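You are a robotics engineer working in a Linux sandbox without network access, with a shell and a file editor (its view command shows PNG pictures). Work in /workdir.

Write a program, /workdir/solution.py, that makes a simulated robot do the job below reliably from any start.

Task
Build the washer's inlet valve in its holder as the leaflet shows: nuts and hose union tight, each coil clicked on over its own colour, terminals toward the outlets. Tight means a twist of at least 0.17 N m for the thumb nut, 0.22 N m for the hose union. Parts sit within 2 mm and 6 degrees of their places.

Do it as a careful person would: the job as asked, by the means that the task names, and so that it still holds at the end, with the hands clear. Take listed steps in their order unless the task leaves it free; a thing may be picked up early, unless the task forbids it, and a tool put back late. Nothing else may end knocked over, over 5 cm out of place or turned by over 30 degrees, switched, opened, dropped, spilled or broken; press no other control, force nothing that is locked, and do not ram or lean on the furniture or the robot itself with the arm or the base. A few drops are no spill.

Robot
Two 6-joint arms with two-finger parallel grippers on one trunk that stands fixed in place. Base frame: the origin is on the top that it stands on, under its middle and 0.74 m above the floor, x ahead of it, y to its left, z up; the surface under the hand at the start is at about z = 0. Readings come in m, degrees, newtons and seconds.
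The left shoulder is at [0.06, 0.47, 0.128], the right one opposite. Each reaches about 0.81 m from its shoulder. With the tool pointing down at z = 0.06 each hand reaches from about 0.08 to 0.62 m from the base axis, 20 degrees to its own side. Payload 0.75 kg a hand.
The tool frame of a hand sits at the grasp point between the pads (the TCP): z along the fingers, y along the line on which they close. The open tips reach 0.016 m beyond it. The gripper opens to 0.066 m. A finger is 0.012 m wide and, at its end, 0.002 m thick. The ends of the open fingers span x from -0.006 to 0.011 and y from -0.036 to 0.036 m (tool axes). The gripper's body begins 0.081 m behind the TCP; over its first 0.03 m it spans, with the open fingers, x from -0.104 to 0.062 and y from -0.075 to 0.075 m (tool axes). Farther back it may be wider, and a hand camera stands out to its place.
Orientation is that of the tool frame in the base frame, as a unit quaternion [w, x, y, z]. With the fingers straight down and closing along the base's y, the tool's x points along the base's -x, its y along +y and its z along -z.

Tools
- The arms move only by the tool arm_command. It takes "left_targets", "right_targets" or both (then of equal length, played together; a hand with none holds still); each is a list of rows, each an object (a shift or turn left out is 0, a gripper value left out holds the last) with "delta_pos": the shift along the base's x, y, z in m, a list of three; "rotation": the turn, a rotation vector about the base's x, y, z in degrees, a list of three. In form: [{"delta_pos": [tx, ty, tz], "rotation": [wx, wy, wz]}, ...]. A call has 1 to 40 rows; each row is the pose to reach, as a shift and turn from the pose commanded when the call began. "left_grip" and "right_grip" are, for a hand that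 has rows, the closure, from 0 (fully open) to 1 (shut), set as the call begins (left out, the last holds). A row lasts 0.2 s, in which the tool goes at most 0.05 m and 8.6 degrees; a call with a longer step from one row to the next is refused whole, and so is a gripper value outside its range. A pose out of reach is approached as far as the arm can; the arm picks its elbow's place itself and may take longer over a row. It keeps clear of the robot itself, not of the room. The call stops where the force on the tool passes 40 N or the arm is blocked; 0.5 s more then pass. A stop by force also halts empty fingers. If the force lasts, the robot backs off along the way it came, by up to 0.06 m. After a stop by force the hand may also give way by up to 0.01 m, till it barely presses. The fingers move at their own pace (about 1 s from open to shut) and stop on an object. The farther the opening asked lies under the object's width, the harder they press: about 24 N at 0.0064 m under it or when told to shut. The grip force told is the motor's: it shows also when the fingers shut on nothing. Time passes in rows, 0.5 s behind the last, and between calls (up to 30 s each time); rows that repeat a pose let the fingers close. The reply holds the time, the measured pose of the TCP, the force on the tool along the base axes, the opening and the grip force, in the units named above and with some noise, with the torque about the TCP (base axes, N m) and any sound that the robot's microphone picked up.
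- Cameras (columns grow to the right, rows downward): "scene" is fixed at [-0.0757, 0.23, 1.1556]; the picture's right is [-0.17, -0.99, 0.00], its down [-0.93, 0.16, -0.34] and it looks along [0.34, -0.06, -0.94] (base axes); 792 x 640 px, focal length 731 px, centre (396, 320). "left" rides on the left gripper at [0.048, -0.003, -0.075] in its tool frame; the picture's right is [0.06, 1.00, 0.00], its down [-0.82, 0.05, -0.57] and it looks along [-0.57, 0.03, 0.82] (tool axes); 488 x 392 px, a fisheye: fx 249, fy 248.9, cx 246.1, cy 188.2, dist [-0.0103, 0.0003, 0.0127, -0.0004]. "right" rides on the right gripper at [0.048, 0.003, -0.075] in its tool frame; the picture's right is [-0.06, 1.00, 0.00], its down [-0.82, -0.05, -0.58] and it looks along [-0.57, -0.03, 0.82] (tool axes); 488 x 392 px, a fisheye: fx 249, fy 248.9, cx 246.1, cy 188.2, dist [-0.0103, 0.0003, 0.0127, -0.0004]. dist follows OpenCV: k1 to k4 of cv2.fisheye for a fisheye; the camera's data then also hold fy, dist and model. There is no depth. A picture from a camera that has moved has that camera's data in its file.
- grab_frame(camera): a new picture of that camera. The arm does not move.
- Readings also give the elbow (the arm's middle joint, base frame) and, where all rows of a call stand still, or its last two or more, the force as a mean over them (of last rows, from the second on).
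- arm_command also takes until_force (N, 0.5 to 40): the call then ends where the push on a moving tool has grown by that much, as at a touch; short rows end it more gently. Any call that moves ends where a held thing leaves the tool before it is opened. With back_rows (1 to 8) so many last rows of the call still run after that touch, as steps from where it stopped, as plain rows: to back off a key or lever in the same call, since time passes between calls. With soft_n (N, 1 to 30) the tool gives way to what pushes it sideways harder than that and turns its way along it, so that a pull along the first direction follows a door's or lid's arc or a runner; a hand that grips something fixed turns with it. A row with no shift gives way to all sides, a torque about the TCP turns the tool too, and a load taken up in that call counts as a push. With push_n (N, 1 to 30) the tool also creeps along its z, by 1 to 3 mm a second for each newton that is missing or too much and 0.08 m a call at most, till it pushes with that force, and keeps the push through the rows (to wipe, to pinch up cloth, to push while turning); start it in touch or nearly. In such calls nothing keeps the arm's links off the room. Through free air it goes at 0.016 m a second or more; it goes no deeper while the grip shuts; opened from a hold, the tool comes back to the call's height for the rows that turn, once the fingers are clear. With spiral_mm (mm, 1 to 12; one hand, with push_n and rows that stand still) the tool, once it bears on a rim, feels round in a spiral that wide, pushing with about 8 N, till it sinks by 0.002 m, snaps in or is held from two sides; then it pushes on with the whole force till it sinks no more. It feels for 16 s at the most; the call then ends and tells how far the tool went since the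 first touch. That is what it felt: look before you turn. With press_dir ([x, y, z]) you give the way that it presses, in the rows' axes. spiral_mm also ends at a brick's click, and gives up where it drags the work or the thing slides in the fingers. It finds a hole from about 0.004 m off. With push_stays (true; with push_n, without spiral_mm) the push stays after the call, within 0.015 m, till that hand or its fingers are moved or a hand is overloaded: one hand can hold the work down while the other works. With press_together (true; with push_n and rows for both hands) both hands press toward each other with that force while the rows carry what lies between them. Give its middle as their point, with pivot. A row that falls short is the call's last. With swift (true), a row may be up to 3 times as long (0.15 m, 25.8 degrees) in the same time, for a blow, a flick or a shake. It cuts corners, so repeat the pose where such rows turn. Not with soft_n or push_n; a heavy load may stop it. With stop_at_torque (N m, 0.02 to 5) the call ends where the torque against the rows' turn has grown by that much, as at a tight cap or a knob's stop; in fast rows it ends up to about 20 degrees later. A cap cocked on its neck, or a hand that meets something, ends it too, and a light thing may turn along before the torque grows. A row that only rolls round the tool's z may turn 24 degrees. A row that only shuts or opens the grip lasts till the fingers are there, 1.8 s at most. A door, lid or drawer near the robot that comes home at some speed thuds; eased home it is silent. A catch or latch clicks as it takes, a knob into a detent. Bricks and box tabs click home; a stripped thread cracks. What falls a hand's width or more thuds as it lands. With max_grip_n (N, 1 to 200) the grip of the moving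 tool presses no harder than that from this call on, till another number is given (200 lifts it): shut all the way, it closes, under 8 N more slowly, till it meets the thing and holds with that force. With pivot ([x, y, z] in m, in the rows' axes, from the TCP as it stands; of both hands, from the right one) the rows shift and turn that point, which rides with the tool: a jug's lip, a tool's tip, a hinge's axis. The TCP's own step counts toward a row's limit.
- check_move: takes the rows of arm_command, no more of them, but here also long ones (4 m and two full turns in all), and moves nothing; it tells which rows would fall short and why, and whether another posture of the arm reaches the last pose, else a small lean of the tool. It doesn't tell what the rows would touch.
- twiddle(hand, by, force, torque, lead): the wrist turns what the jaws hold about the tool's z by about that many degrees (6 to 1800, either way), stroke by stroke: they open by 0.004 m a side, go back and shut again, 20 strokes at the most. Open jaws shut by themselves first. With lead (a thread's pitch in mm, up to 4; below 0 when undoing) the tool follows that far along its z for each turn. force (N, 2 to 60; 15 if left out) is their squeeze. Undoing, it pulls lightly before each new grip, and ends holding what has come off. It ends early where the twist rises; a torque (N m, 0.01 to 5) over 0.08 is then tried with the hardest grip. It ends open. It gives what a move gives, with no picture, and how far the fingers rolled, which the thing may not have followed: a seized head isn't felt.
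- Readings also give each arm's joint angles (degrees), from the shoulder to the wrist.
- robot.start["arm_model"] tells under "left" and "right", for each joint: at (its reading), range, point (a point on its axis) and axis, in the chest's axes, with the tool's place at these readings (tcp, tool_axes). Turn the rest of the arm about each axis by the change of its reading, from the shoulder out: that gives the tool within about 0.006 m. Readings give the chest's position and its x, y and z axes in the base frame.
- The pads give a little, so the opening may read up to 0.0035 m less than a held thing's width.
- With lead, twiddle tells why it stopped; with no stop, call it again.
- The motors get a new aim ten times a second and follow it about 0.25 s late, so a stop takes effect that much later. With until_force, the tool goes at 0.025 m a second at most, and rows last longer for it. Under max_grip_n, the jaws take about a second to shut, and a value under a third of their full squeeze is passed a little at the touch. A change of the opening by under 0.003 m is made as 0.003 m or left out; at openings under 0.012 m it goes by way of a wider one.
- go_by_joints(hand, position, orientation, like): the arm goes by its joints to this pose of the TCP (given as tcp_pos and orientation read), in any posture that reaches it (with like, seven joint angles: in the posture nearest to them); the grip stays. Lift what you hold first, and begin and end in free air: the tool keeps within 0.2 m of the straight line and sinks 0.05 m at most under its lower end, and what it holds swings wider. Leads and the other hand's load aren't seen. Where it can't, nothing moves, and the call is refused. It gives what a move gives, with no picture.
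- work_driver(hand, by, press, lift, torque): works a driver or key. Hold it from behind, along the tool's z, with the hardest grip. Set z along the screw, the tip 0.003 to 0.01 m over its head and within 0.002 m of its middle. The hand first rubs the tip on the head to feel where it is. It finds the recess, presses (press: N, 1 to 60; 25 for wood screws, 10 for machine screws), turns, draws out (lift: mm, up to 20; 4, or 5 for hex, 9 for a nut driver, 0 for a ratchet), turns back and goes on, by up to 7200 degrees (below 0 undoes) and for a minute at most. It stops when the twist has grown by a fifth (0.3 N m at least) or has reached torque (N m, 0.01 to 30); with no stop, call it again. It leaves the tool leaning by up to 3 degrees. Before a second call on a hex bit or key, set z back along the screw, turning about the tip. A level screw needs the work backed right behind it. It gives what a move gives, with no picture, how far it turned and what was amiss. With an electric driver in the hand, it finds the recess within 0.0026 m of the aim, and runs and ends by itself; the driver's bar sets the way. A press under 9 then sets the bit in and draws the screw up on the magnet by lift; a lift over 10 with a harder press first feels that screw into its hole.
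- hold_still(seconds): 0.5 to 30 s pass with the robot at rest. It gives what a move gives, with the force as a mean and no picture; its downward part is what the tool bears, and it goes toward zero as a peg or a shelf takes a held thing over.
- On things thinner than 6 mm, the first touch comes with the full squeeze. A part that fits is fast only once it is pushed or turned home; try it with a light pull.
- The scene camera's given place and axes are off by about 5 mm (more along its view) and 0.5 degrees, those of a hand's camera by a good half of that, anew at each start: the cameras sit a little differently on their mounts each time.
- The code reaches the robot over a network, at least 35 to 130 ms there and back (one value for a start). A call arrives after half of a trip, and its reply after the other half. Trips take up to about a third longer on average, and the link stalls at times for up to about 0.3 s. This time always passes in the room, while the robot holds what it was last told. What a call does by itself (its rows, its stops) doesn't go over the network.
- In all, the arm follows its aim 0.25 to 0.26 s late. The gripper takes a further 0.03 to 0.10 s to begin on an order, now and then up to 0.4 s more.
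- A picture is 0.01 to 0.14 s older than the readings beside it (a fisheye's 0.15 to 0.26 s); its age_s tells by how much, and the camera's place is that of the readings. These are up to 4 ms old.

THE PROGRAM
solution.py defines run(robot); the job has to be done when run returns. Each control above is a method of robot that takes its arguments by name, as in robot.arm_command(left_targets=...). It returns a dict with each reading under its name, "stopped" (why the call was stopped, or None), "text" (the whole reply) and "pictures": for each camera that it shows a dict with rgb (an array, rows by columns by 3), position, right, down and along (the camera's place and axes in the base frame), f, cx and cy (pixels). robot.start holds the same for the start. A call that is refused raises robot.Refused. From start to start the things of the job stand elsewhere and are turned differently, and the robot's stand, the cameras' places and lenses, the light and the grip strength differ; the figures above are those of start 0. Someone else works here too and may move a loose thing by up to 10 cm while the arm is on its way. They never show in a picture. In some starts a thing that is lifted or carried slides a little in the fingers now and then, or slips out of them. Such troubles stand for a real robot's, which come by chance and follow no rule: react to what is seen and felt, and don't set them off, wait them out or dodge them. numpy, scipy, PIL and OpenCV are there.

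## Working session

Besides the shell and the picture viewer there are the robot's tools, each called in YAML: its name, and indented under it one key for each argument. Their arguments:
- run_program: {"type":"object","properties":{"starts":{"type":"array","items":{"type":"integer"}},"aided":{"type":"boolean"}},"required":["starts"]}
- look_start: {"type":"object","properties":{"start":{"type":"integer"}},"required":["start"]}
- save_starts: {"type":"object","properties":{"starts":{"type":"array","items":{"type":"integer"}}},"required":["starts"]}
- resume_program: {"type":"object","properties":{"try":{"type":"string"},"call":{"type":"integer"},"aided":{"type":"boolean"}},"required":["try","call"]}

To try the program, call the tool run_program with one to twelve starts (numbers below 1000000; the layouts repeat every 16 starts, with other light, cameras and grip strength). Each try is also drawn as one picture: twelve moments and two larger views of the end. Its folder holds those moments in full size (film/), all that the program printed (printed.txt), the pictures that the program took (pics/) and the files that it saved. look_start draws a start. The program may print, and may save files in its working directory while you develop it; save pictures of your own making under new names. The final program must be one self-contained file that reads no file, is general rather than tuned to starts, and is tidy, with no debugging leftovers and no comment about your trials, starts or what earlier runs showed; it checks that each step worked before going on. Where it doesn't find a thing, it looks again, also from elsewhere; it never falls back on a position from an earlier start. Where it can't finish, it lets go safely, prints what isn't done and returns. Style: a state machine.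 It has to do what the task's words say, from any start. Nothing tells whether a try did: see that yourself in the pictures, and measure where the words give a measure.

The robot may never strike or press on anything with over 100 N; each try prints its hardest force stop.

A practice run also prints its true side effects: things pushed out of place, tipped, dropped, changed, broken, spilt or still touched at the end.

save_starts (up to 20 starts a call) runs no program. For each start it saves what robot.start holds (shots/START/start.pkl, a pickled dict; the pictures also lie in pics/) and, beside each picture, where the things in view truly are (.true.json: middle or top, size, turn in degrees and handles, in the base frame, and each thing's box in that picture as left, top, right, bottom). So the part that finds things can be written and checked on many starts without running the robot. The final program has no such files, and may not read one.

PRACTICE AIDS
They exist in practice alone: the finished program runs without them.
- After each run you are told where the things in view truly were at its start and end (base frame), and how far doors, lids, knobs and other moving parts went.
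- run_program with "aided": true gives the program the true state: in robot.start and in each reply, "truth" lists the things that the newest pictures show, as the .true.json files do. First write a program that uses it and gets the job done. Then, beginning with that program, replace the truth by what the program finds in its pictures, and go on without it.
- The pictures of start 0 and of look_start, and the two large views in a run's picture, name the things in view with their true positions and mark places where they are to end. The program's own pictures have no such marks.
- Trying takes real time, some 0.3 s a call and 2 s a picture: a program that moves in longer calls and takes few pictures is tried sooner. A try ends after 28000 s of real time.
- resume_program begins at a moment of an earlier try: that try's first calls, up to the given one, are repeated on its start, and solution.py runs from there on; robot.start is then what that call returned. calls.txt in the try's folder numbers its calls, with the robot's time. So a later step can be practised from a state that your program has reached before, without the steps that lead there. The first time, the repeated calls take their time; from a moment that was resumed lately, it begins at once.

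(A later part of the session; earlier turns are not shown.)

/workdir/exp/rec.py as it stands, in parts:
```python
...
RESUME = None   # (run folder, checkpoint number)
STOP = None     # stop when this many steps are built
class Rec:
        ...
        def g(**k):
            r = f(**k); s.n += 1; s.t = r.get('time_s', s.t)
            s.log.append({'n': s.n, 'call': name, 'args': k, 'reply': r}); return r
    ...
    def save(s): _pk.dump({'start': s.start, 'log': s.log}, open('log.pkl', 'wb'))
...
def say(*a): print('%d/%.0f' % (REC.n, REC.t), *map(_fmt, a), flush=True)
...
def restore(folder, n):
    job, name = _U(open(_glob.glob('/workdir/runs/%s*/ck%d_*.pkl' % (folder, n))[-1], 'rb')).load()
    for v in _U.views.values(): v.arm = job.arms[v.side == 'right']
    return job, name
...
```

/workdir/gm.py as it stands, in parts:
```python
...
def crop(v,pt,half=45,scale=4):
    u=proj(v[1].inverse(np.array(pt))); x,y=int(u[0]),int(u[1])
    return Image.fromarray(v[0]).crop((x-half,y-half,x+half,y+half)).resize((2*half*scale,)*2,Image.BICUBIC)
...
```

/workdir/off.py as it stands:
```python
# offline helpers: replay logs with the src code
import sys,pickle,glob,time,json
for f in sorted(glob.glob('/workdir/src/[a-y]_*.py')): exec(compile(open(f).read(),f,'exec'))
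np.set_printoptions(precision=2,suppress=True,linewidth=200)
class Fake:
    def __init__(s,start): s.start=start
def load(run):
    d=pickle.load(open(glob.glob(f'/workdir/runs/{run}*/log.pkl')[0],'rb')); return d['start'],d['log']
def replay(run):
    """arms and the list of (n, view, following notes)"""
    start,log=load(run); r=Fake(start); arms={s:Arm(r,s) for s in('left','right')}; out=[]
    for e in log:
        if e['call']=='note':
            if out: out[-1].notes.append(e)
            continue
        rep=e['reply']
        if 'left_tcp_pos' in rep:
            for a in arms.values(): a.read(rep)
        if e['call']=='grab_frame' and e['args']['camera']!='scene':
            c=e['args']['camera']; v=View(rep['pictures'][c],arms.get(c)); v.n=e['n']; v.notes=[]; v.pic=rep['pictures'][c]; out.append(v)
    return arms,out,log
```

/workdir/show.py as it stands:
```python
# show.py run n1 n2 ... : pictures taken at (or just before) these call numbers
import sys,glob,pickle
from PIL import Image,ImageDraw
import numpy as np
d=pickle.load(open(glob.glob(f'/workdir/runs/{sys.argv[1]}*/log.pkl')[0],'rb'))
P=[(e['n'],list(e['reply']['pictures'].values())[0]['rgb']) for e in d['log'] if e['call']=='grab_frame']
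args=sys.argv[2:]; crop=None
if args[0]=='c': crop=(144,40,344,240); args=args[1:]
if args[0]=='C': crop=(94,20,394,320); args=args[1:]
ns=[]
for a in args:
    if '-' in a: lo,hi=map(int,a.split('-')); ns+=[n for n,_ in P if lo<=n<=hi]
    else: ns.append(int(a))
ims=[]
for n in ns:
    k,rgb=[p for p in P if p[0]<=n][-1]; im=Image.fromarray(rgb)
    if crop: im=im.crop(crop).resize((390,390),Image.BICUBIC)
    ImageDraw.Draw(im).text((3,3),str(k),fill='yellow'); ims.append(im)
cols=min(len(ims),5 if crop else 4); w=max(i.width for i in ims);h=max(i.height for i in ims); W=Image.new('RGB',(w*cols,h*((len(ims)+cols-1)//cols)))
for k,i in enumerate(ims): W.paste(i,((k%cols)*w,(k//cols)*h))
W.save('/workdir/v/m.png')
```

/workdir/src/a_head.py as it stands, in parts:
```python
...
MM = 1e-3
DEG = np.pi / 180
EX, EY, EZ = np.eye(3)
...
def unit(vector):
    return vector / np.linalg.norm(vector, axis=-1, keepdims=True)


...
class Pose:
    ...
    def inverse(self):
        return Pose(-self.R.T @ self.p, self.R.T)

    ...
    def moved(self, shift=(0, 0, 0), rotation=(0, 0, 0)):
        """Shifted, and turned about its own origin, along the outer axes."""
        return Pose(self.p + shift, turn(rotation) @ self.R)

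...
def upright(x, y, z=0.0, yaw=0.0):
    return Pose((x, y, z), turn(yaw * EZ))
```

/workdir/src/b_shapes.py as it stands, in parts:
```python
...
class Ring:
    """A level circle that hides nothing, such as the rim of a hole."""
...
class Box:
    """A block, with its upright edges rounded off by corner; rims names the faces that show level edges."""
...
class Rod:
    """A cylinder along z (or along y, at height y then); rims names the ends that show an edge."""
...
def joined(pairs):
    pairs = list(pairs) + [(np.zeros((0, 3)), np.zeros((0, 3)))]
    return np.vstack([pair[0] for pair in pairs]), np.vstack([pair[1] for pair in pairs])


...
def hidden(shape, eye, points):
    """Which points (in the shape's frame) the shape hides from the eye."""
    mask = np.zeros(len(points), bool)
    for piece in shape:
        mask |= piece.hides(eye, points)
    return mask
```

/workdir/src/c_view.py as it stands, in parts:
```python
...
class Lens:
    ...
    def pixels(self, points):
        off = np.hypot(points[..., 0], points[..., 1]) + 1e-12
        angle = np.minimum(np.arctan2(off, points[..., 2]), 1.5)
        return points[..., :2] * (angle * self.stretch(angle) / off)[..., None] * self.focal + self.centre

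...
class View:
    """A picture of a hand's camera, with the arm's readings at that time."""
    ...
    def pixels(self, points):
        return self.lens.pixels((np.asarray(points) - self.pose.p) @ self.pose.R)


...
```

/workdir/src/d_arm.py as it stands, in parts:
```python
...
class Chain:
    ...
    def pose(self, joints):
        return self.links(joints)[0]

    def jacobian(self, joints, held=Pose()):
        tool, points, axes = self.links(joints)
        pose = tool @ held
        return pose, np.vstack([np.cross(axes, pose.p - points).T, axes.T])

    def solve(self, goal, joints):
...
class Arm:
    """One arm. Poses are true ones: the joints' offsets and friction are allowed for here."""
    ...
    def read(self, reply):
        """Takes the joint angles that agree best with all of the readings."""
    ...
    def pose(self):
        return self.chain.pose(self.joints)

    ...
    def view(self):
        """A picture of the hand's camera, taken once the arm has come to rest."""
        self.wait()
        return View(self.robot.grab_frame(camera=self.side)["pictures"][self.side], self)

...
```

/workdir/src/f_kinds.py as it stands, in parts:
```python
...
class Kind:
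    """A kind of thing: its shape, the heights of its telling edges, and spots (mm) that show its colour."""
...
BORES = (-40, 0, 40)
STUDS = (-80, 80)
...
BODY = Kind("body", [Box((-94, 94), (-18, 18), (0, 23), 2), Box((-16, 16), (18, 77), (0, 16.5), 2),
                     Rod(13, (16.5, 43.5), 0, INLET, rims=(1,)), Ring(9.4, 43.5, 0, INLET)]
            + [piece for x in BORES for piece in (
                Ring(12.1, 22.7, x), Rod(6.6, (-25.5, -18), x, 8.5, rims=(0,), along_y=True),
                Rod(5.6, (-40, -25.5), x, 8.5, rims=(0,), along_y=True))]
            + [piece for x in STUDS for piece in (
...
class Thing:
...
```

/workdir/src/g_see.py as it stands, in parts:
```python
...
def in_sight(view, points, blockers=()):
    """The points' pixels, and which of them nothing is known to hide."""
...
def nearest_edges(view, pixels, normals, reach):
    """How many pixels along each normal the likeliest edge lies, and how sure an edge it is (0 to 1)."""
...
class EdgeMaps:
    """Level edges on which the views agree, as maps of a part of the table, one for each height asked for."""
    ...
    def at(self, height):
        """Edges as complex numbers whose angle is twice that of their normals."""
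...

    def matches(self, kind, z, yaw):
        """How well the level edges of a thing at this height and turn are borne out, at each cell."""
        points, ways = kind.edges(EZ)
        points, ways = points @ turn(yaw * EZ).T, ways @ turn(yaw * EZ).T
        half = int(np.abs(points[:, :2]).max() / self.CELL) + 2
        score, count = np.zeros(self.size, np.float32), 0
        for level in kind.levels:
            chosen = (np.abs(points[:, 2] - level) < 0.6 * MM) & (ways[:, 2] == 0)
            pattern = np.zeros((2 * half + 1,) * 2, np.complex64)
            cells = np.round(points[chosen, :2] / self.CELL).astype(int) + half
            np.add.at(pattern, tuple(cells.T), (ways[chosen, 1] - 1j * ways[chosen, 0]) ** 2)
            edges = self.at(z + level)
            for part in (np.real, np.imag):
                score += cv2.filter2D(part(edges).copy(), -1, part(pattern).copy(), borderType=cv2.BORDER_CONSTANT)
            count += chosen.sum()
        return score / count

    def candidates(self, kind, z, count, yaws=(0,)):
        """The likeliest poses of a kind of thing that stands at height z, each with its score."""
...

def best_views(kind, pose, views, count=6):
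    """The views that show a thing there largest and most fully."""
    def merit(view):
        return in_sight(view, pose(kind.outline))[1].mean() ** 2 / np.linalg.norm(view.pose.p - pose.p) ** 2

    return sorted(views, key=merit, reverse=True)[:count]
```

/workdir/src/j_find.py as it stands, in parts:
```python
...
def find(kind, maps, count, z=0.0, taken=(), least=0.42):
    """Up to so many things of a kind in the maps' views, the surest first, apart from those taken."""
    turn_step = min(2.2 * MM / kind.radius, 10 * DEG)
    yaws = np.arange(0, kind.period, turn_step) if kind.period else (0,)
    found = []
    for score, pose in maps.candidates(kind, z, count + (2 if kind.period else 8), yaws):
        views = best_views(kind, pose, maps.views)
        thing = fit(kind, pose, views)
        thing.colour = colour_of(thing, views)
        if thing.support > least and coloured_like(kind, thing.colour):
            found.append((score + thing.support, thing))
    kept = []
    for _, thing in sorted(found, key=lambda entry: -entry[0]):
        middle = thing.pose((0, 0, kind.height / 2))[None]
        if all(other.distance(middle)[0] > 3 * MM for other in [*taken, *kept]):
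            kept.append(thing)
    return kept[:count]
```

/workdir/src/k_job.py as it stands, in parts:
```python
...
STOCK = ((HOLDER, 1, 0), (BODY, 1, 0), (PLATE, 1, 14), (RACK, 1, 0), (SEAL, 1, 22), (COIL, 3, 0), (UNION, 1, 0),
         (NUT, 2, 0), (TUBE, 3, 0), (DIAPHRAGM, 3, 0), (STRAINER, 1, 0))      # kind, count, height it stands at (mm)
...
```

View /workdir/v/m.png

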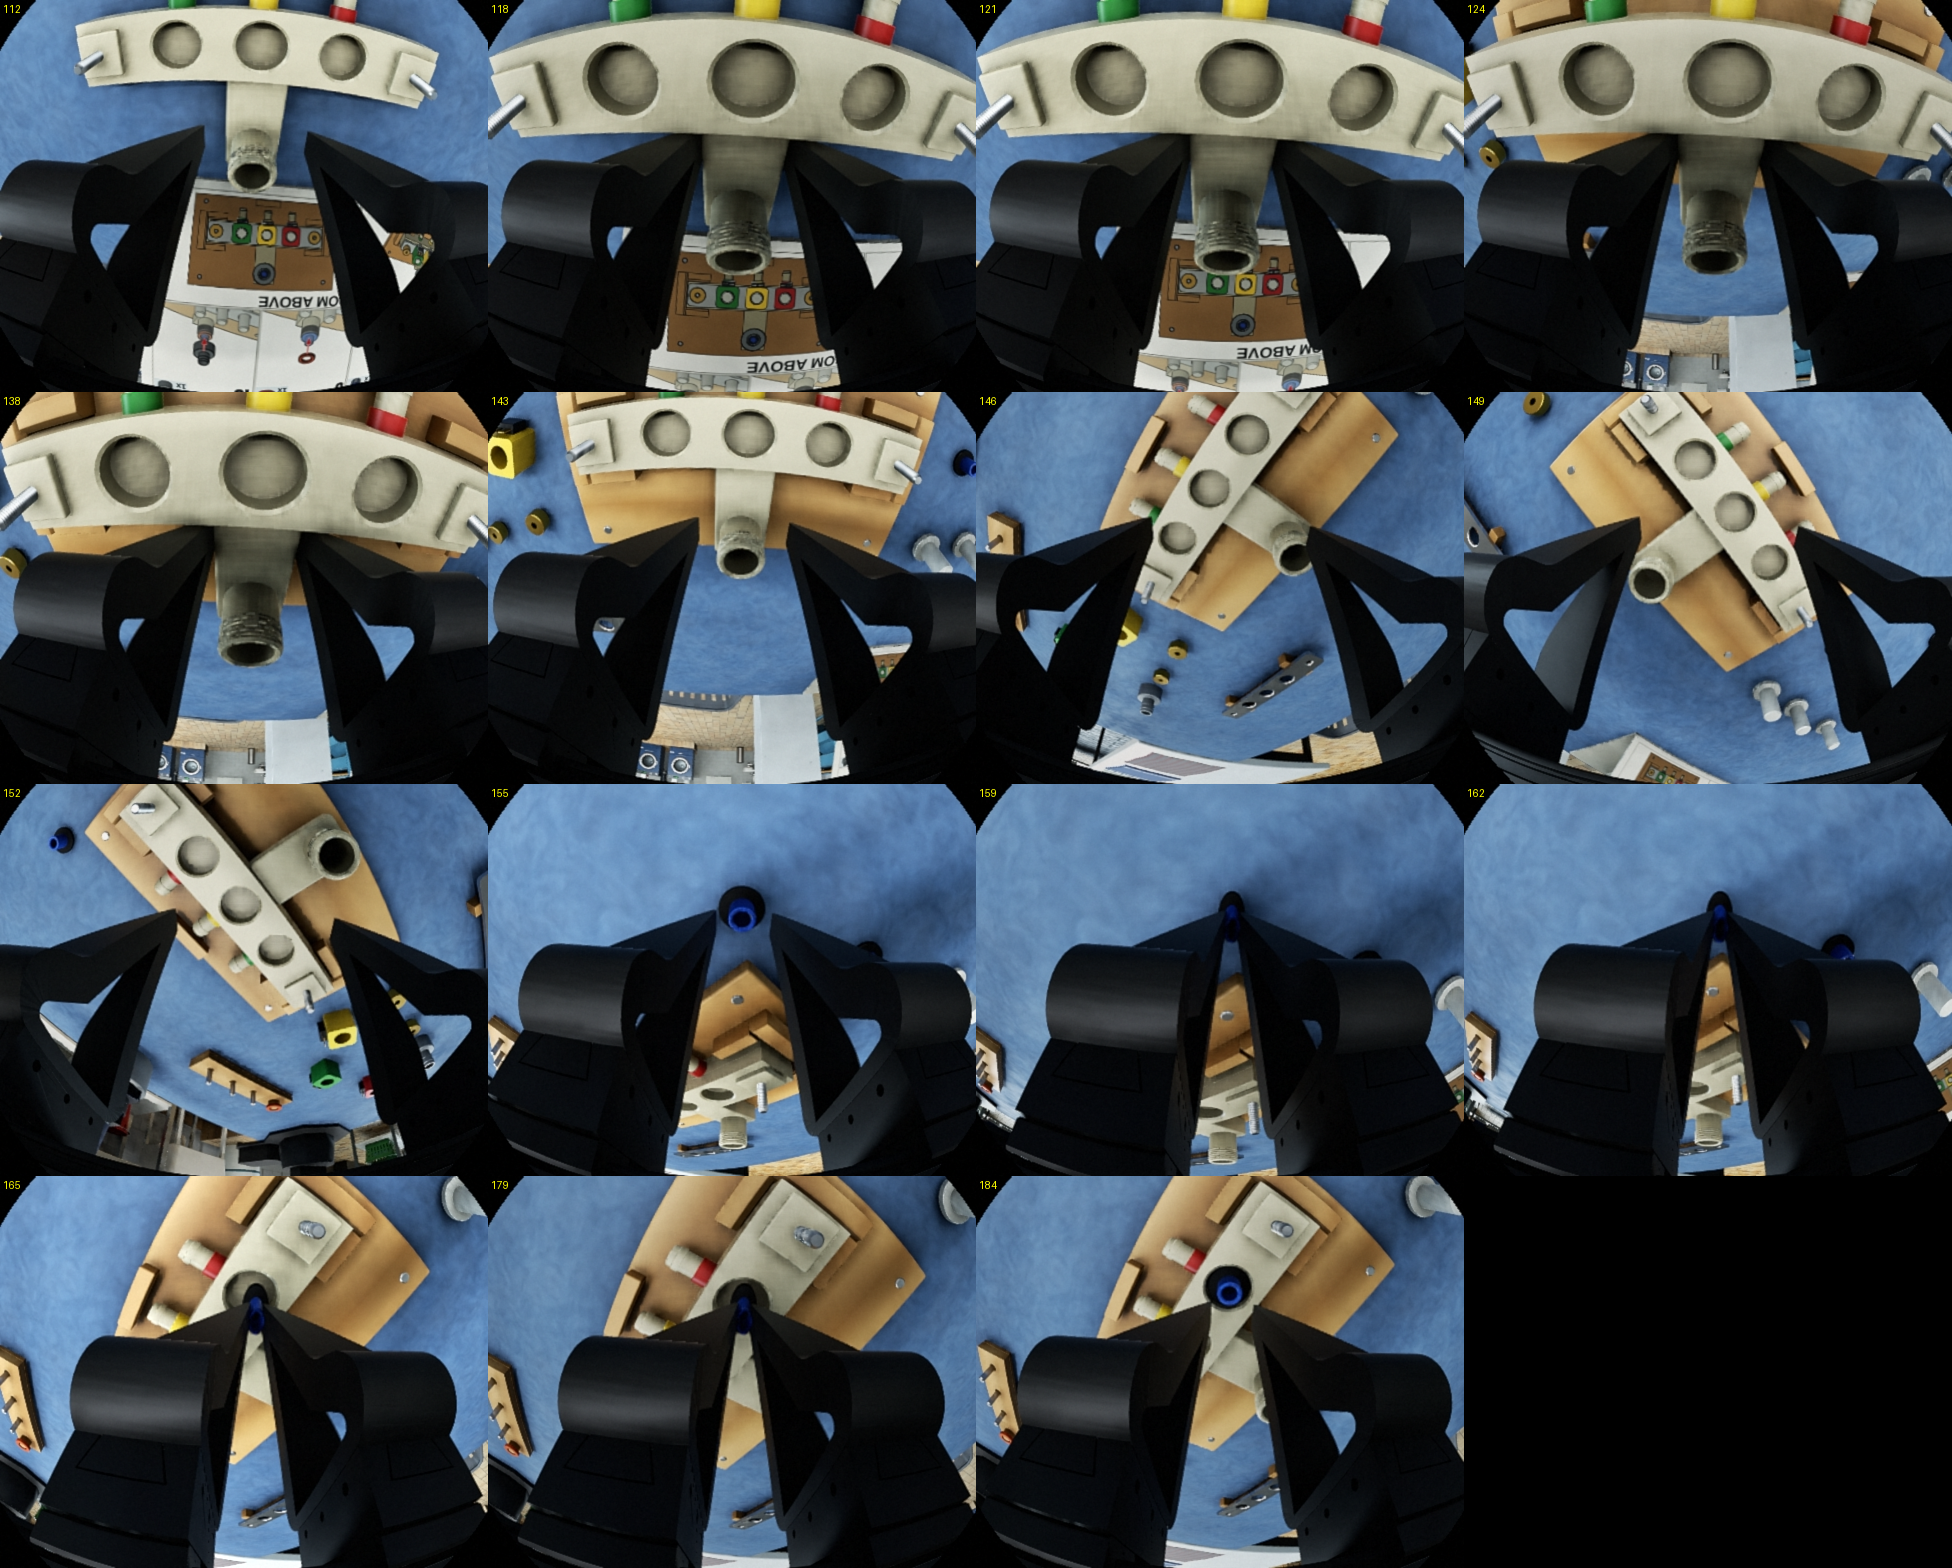

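```bash
cd /workdir
python3 - <<'E'
s=open('src/g_see.py').read()
a=s.index('    def matches(self'); b=s.index('def best_views')
s=s[:a]+'''    def candidates(self, kind, z, count):
        """The likeliest poses of a kind of thing that stands at height z, each with its score."""
        pooled = 2 if kind.radius > 50 * MM else 1
        cell = pooled * self.CELL
        half = int(kind.radius / cell) + 2
        points, ways = kind.edges(EZ)
        layers = []
        for level in kind.levels:
            chosen = (np.abs(points[:, 2] - level) < 0.6 * MM) & (ways[:, 2] == 0)
            parts = [cv2.blur(part(self.at(z + level)).copy(), (2 * pooled - 1,) * 2)[::pooled, ::pooled].copy()
                     for part in (np.real, np.imag)]
            layers.append((points[chosen, :2] @ (1, 1j), ways[chosen, :2] @ (1j, -1), parts))
        best, best_yaw = np.zeros((2,) + layers[0][2][0].shape, np.float32)
        for yaw in np.arange(0, kind.period or 1e-9, min(2 * cell / kind.radius, 10 * DEG)):
            score = 0
            for places, normals, parts in layers:
                places, pattern = places * np.exp(1j * yaw) / cell, np.zeros((2 * half + 1,) * 2, np.complex64)
                cells = tuple(np.round(part).astype(int) + half for part in (places.real, places.imag))
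                np.add.at(pattern, cells, (normals * np.exp(1j * yaw)) ** 2)
                score += sum(cv2.filter2D(edges, -1, part.copy(), borderType=cv2.BORDER_CONSTANT)
                             for edges, part in zip(parts, (pattern.real, pattern.imag)))
            best_yaw[score > best] = yaw
            best = np.maximum(best, score)
        found, total = [], sum(len(layer[0]) for layer in layers)
        for _ in range(count):
            i, j = np.unravel_index(best.argmax(), best.shape)
            found.append((best[i, j] / total, upright(*(self.low + cell * np.array([i, j])), z, best_yaw[i, j])))
            cv2.circle(best, (int(j), int(i)), int(12 * MM / cell), -1, -1)
        return found


'''+s[b:]
open('src/g_see.py','w').write(s)
s=open('src/j_find.py').read()
s=s.replace('''    turn_step = min(2.2 * MM / kind.radius, 10 * DEG)
    yaws = np.arange(0, kind.period, turn_step) if kind.period else (0,)
''','').replace("8), yaws):","8)):")
open('src/j_find.py','w').write(s)
E
cat > ck.py <<'E'
# load a checkpoint offline: from ck import *; job,name=ck('014_start17',152)
from off import *
exec(open('/workdir/exp/rec.py').read())
from PIL import Image,ImageDraw
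class _R: start=None; Refused=Exception
REC=Rec(_R())
def ck(folder,n=None):
    if n is None: n=max(int(f.split('/ck')[1].split('_')[0]) for f in glob.glob(f'/workdir/runs/{folder}*/ck*.pkl'))
    return restore(folder,n)
def run_views(folder,job):
    start,log=load(folder); A={a.side:a for a in job.arms}; V={}
    for e in log:
        if e['call']=='note': continue
        rep=e['reply']
        if 'left_tcp_pos' in rep:
            for a in A.values(): a.read(rep)
        if e['call']=='grab_frame' and e['args']['camera']!='scene':
            c=e['args']['camera']; V[e['n']]=View(rep['pictures'][c],A[c])
    return V
def over(view,things,size=None,scale=3,centre=None):
    im=Image.fromarray(view.rgb).resize((view.rgb.shape[1]*scale,view.rgb.shape[0]*scale),Image.BICUBIC); d=ImageDraw.Draw(im); U=[]
    for t in things:
        P=t.pose(t.kind.edges(t.pose.inverse(view.pose.p))[0]); px,ok=in_sight(view,P,[o for o in things if o is not t]); U.append((px+.5)*scale-.5)
        for u,v in U[-1][ok]: d.rectangle([u-.5,v-.5,u+.5,v+.5],fill=(255,0,255))
    if size:
        c=(U[0].min(0)+U[0].max(0))/2; im=im.crop((int(c[0]-size/2),int(c[1]-size/2),int(c[0]-size/2)+size,int(c[1]-size/2)+size))
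    return im
def sheet(ims,cols,out='/workdir/v/m.png'):
    w=max(i.width for i in ims);h=max(i.height for i in ims); W=Image.new('RGB',(w*cols,h*((len(ims)+cols-1)//cols)))
    for k,i in enumerate(ims): W.paste(i,((k%cols)*w,(k//cols)*h))
    W.save(out)
def fitdim(make,prm,groups,step=1.5,reaches=(3,2,1.5,1.5,1.5),free=(0,1,5)):
    """groups: [(pose,views,blockers)], poses free in given dofs"""
    names=list(prm); prm=dict(prm); poses=[g[0] for g in groups]; N=len(names)+6*len(groups)
    for reach in reaches:
        H=np.diag(np.r_[[1/2**2]*len(names),np.tile([1e3 if j in free else 1e13 for j in range(6)],len(groups))]); g=np.zeros(N)
        for gi,(_,views,bl) in enumerate(groups):
            P=poses[gi]
            for v in views:
                eye=P.inverse(v.pose.p); sh=make(**prm); pts,ways=joined(p.edges(eye,step*MM) for p in sh); ok=~hidden(sh,eye,pts)
                px,s=in_sight(v,P(pts),bl); ok&=s
                if ok.sum()<6: continue
                al=v.pixels(P(pts+1e-5*ways))-px; nr=unit(al[:,::-1]*(1,-1)+1e-15); off,sure=nearest_edges(v,px[ok],nr[ok],reach)
                J=np.zeros((ok.sum(),N)); f=lambda q:((v.pixels(q)-px)*nr).sum(1)[ok]
                for j,k in enumerate(names):
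                    q=joined(p.edges(eye,step*MM) for p in make(**{**prm,k:prm[k]+1e-3}))[0]
                    if len(q)==len(pts): J[:,j]=f(P(q))/1e-3
                for j in range(6):
                    e=np.eye(6)[j]*1e-6; J[:,len(names)+6*gi+j]=f(P.moved(e[:3],e[3:])(pts))/1e-6
                w=sure/(1+(off/(.3*reach+.2))**2)**2; H+=J.T@(J*w[:,None]); g+=J.T@(w*off)
        x=np.linalg.solve(H,g)
        for j,k in enumerate(names): prm[k]+=x[j]
        poses=[p.moved(y[:3],y[3:]) for p,y in zip(poses,x[len(names):].reshape(-1,6))]
    print({k:round(float(v),2) for k,v in prm.items()},[p.p*1000 for p in poses]); return prm,poses
E
cat > t.py <<'E'
from ck import *
job,_=ck('014_start17'); V=run_views('014_start17',job)
def make(L,W,H,AW,AL,AH,R,IH,IY,RI,RB,PW,PH,SH,SR):
    return [Box((-L, L), (-W, W), (0, H), 2), Box((-AW, AW), (18, AL), (0, AH), 2),Rod(R, (16.5, IH), 0, IY, rims=(1,)), Ring(RI, IH, 0, IY)]+[piece for x in BORES for piece in (Ring(RB, H, x), Rod(6.6, (-25.5, -18), x, 8.5, rims=(0,), along_y=True),Rod(5.6, (-40, -25.5), x, 8.5, rims=(0,), along_y=True))]+[piece for x in STUDS for piece in (Box((x - PW, x + PW), (-PW, PW), (H, PH), rims=(1,)), Rod(SR, (PH, SH), x, rims=(1,)))]
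b=job.built[0].pose; prm=dict(L=94,W=18,H=23.6,AW=16,AL=77,AH=17,R=13,IH=44,IY=62.3,RI=9.4,RB=12.1,PW=12,PH=27.7,SH=47.5,SR=3)
p,ps=fitdim(make,prm,[(upright(*b.p[:2],.012,b.yaw),[V[n] for n in (138,143,146,149,152,165)],[]),(upright(.4496,.3036,0,-86.9*DEG),best_views(BODY,upright(.4496,.3036,0,-86.9*DEG),job.views,4)+[V[112]],[])])
K=Kind('b',make(**p),(1,),[],360,1.5)
sheet([over(V[n],[Thing(K,ps[0])],800,3) for n in (138,143,146,152)],2)
t0=time.time(); maps = EdgeMaps(job.views, (-0.03, -0.45), (0.66, 0.54)); T=[]
for kind, count, z in STOCK:
    f=find(kind, maps, count, z * MM, T); T+=f; say(*f,time.time()-t0)
E
python3 t.py
```

```text
{'L': 94.14, 'W': 18.13, 'H': 23.68, 'AW': 15.85, 'AL': 77.73, 'AH': 17.16, 'R': 12.99, 'IH': 45.04, 'IY': 61.76, 'RI': 9.31, 'RB': 11.98, 'PW': 11.88, 'PH': 27.77, 'SH': 47.2, 'SR': 2.9} [array([301.38,  79.97,  12.  ]), array([449.52, 303.6 ,   0.  ])]
0/0 holder [315.6  80.5  -0.2] y-89.7 s0.71 4.19
0/0 body [449.9 303.6   0.6] y-86.9 s0.70 7.78
0/0 clamp plate [ 502.3 -101.8   13.7] y92.5 s0.59 8.99
0/0 rack [ 142.8 -133.5    0.1] y96.4 s0.80 10.09
0/0 seal [ 149.6 -195.1   22. ] y-0.0 s0.64 10.83
0/0 coil [299.2 -90.5   0.1] y-108.4 s0.76 coil [ 292.9 -262.9   -0. ] y-106.5 s0.72 coil [ 248.9 -168.    -0.1] y-69.4 s0.73 15.22
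0/0 hose union [ 380.5 -219.5   -0.3] y-0.0 s0.56 16.70
0/0 thumb nut [ 373.9 -159.8    0.1] y-0.0 s0.65 thumb nut [365.9 -92.7   0.1] y0.0 s0.67 16.93
0/0 guide tube [347.  387.1  -0.1] y-0.0 s0.79 guide tube [361.1 307.6  -0.1] y0.0 s0.71 guide tube [373.2 254.   -0.1] y-0.0 s0.69 18.35
0/0 diaphragm [288.  252.9  -0.1] y-0.0 s0.82 diaphragm [217.4 215.2   0. ] y-0.0 s0.74 diaphragm [155.2 366.7  -0. ] y-0.0 s0.67 19.70
0/0 strainer [223.2 439.1   0. ] y-0.0 s0.59 20.49
```

View /workdir/v/m.png

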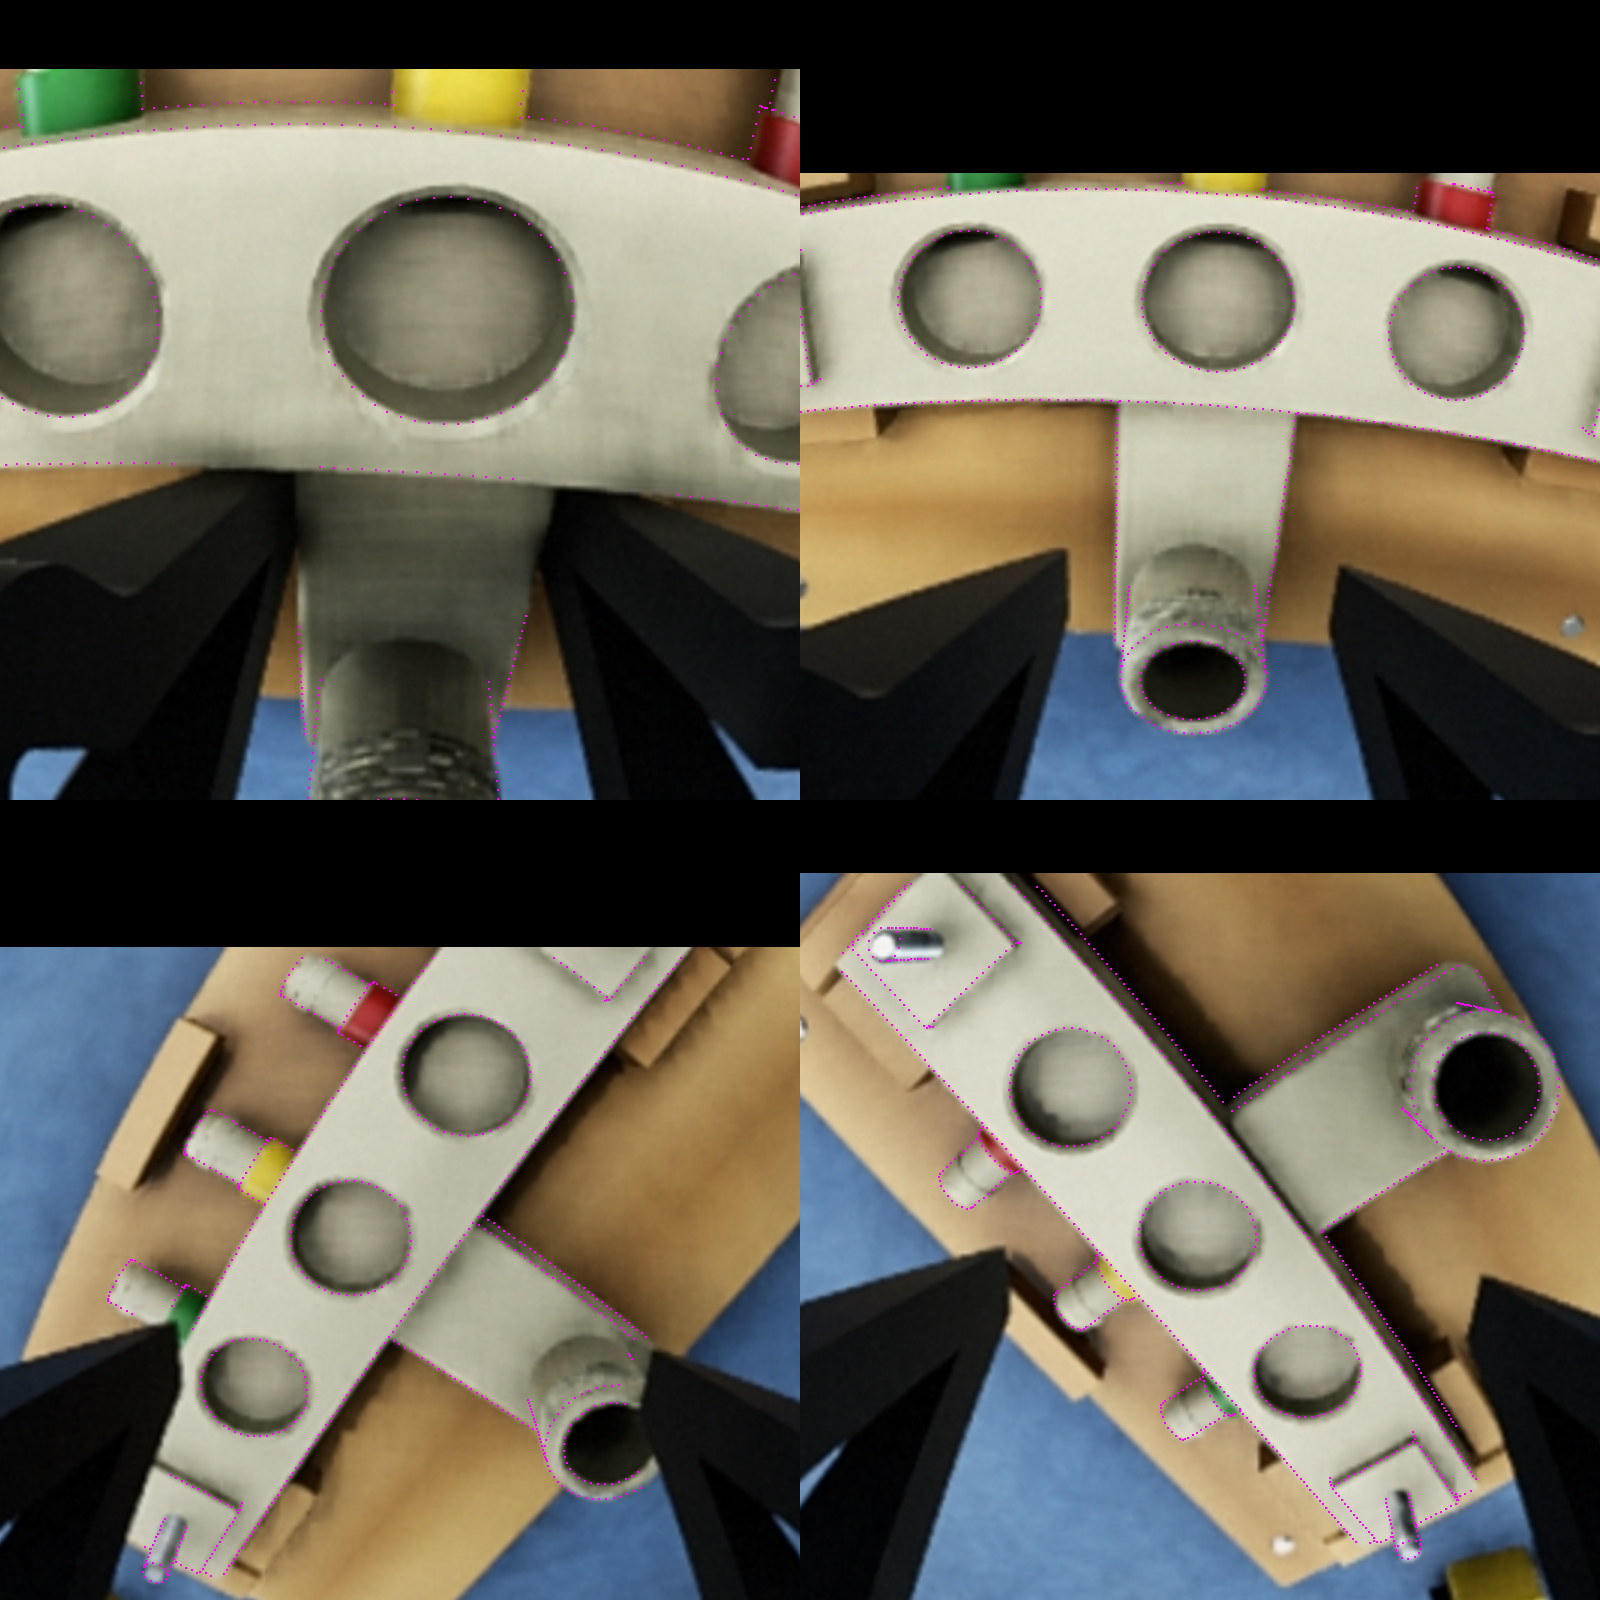

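```bash
cd /workdir && cat > t.py <<'E'
from ck import *
for run in ('014_start17','012_start20','012_start24'):
  start,log=load(run)
  for side in ('left','right'):
    a=Arm(Fake(start),side); X=[];Y=[];Q=[]
    for e in log:
        if e['call'] not in('arm_command','hold_still'): continue
        rows=e['args'].get(side+'_targets')
        if rows:
            r=rows[-1]; c=a.told.pose(a.aim).moved(r['delta_pos'],np.radians(r['rotation'])); a.read(e['reply']); a.aim=a.told.solve(c,a.joints)
            J=a.told.jacobian(a.joints)[1]; w=np.r_[e['reply'][side+'_wrist_force'],e['reply'][side+'_torque']]
            X.append(np.degrees(a.aim-a.joints)); Y.append(-J.T@w); Q.append(a.joints)
    X,Y=np.array(X),np.array(Y)
    print(run,side,len(X))
    for j in range(6):
        c=np.polyfit(X[:,j],Y[:,j],1); print('   j%d K %.2f Nm/deg off %.2f corr %.2f lead mean %.2f sd %.2f tau sd %.2f'%(j+1,*c,np.corrcoef(X[:,j],Y[:,j])[0,1],X[:,j].mean(),X[:,j].std(),Y[:,j].std()))
    if run[2]=='4' and side=='left': print(np.c_[X,Y][45:75])
E
python3 t.py
```

```text
014_start17 left 110
   j1 K -0.07 Nm/deg off 0.05 corr -0.12 lead mean 0.24 sd 0.33 tau sd 0.18
   j2 K 0.33 Nm/deg off -0.19 corr 0.27 lead mean -0.05 sd 0.70 tau sd 0.84
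   j3 K 0.15 Nm/deg off 0.18 corr 0.07 lead mean -0.32 sd 0.53 tau sd 1.05
   j4 K -0.01 Nm/deg off -0.00 corr -0.05 lead mean -0.53 sd 0.57 tau sd 0.10
   j5 K 0.20 Nm/deg off 0.30 corr 0.19 lead mean -0.30 sd 0.63 tau sd 0.66
   j6 K 0.00 Nm/deg off 0.00 corr 0.10 lead mean 0.35 sd 0.64 tau sd 0.03
[[ 0.16  0.71 -0.48 -0.64 -0.24  0.53  0.08 -0.07 -0.15  0.12  0.06  0.02]
 [ 0.23  0.65 -0.39 -0.65 -0.38  0.84 -0.26 -0.27  0.14 -0.02  0.19  0.06]
 [ 0.25  0.66 -0.36 -0.84 -0.38  1.05  0.04  0.37  0.34  0.09  0.14  0.01]
 [ 0.19  0.63 -0.41 -0.63 -0.46  0.55  0.05 -0.45 -0.12  0.1   0.17  0.02]
 [ 0.45 -0.1   0.19 -0.7  -0.32  0.96  0.09  0.32  1.21  0.15  0.72  0.03]
 [ 0.27 -0.17 -0.15 -0.76 -0.32  0.55 -0.01 -0.92 -0.79  0.01  0.01 -0.01]
 [ 0.39 -0.34 -0.27 -0.71 -0.37  0.6   0.35  0.03  0.9   0.23  0.44  0.06]
 [ 0.33 -0.49 -0.35 -0.59 -0.29  0.65 -0.19 -0.49  0.76 -0.06  0.56 -0.  ]
 [ 0.35 -0.56 -0.38 -0.73 -0.3   0.6   0.13 -0.71  0.12  0.13  0.4   0.06]
 [ 0.33 -0.54 -0.43 -0.84 -0.3   0.61 -0.06 -0.84  0.09 -0.01  0.43 -0.  ]
 [ 0.34 -0.53 -0.36 -1.04 -0.36  0.63 -0.07 -0.88 -0.43 -0.02  0.04  0.02]
 [ 0.35 -0.49 -0.38 -0.81 -0.29  0.55  0.22 -0.73 -0.83  0.06 -0.09  0.02]
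 [ 0.32 -0.46 -0.42 -0.9  -0.22  0.43 -0.11 -1.24 -1.09 -0.08 -0.02  0.03]
 [ 0.31 -0.45 -0.35 -0.79 -0.34  0.62 -0.07 -1.03 -1.05 -0.09 -0.11 -0.03]
 [ 0.34  0.1  -0.4  -0.9  -0.26  0.7  -0.06 -0.55 -0.76 -0.11 -0.17 -0.04]
 [ 0.36  0.28 -0.1  -0.81 -0.72  0.53  0.05  3.33  2.3  -0.06 -0.09 -0.03]
 [ 0.4   0.66 -0.26 -0.87 -0.7   0.95  0.02  2.88  0.51 -0.02 -1.   -0.01]
 [ 0.33 -0.43 -0.31 -0.9  -0.37  0.62  0.31 -0.85 -1.23  0.1  -0.31 -0.01]
 [ 0.33 -0.41 -0.28 -0.9  -0.44  0.62 -0.04 -0.76 -0.25 -0.05  0.33 -0.01]
 [ 0.35 -0.28 -0.23 -0.8  -0.43  0.62  0.03 -0.16  0.13 -0.04  0.14 -0.02]
 [ 0.51  0.45 -0.32 -1.   -0.29  0.86 -0.02 -0.3  -0.13 -0.07  0.28 -0.02]
 [ 0.37  0.51 -0.42 -0.88 -0.44  0.85  0.    0.05  0.39 -0.04  0.25 -0.03]
 [ 0.38  0.76 -0.61 -0.9  -0.32  0.81 -0.09 -0.66 -0.82  0.02 -0.23  0.03]
 [ 0.36  0.95 -0.71 -0.9  -0.42  0.81  0.02 -0.03 -1.31  0.01 -0.94 -0.01]
 [ 0.35  1.03 -0.77 -0.9  -0.34  0.81 -0.26 -0.2  -1.3  -0.06 -0.83  0.05]
 [ 0.35  1.05 -0.74 -0.91 -0.32  0.88  0.14 -0.21 -1.26  0.07 -0.82 -0.01]
 [ 0.58  0.39 -0.26 -0.99 -0.62  1.1  -0.05 -0.37 -0.53  0.04 -0.09  0.01]
 [ 0.12 -0.17  0.1  -0.72 -0.27  0.34 -0.16  0.61  1.6  -0.09  0.85 -0.01]
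 [ 0.16 -0.26 -0.39 -0.8  -0.09  0.35  0.08 -0.16  0.79  0.    0.67  0.  ]
 [ 0.16 -0.53 -0.5  -0.8  -0.05  0.44  0.14 -0.26  1.17  0.05  0.87 -0.01]]
014_start17 right 19
   j1 K 0.08 Nm/deg off -0.02 corr 0.19 lead mean 0.25 sd 0.46 tau sd 0.19
   j2 K 0.39 Nm/deg off -0.24 corr 0.50 lead mean -0.06 sd 0.62 tau sd 0.49
   j3 K -0.24 Nm/deg off -0.30 corr -0.15 lead mean 0.33 sd 0.55 tau sd 0.89
   j4 K 0.02 Nm/deg off 0.01 corr 0.17 lead mean -0.35 sd 0.95 tau sd 0.13
   j5 K 0.02 Nm/deg off -0.12 corr 0.02 lead mean -0.91 sd 0.66 tau sd 0.51
   j6 K 0.01 Nm/deg off 0.01 corr 0.20 lead mean 0.12 sd 0.98 tau sd 0.03
012_start20 left 20
   j1 K 0.01 Nm/deg off -0.04 corr 0.03 lead mean 0.22 sd 0.43 tau sd 0.17
   j2 K 0.17 Nm/deg off -0.09 corr 0.33 lead mean 0.06 sd 0.61 tau sd 0.31
   j3 K -0.09 Nm/deg off 0.18 corr -0.11 lead mean 0.12 sd 0.68 tau sd 0.53
   j4 K 0.01 Nm/deg off -0.01 corr 0.11 lead mean -0.41 sd 0.83 tau sd 0.10
   j5 K 0.03 Nm/deg off 0.18 corr 0.09 lead mean -0.86 sd 0.83 tau sd 0.28
   j6 K 0.00 Nm/deg off -0.00 corr 0.07 lead mean 0.30 sd 0.97 tau sd 0.02
012_start20 right 19
   j1 K -0.20 Nm/deg off 0.14 corr -0.32 lead mean 0.37 sd 0.43 tau sd 0.27
   j2 K -0.08 Nm/deg off -0.17 corr -0.12 lead mean 0.07 sd 0.64 tau sd 0.43
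   j3 K 0.86 Nm/deg off 0.09 corr 0.56 lead mean 0.04 sd 0.65 tau sd 1.00
   j4 K 0.01 Nm/deg off 0.03 corr 0.07 lead mean -0.45 sd 0.88 tau sd 0.10
   j5 K -0.27 Nm/deg off -0.06 corr -0.27 lead mean -0.78 sd 0.72 tau sd 0.69
   j6 K 0.01 Nm/deg off -0.00 corr 0.18 lead mean 0.26 sd 0.95 tau sd 0.03
012_start24 left 20
   j1 K -0.02 Nm/deg off 0.04 corr -0.06 lead mean 0.20 sd 0.48 tau sd 0.15
   j2 K 0.05 Nm/deg off -0.08 corr 0.09 lead mean 0.16 sd 0.65 tau sd 0.36
   j3 K -0.30 Nm/deg off 0.20 corr -0.23 lead mean 0.18 sd 0.74 tau sd 0.96
   j4 K 0.01 Nm/deg off -0.01 corr 0.14 lead mean -0.38 sd 0.99 tau sd 0.11
   j5 K 0.24 Nm/deg off 0.37 corr 0.41 lead mean -0.93 sd 0.93 tau sd 0.55
   j6 K -0.01 Nm/deg off 0.00 corr -0.37 lead mean 0.34 sd 1.14 tau sd 0.03
012_start24 right 19
   j1 K -0.05 Nm/deg off 0.13 corr -0.08 lead mean 0.27 sd 0.44 tau sd 0.26
   j2 K -0.03 Nm/deg off -0.13 corr -0.04 lead mean 0.05 sd 0.66 tau sd 0.42
   j3 K 0.95 Nm/deg off -0.06 corr 0.52 lead mean 0.19 sd 0.64 tau sd 1.16
   j4 K -0.05 Nm/deg off 0.01 corr -0.33 lead mean -0.46 sd 0.87 tau sd 0.13
   j5 K -0.20 Nm/deg off -0.05 corr -0.17 lead mean -0.78 sd 0.69 tau sd 0.81
   j6 K -0.00 Nm/deg off -0.00 corr -0.00 lead mean 0.12 sd 0.97 tau sd 0.02
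```

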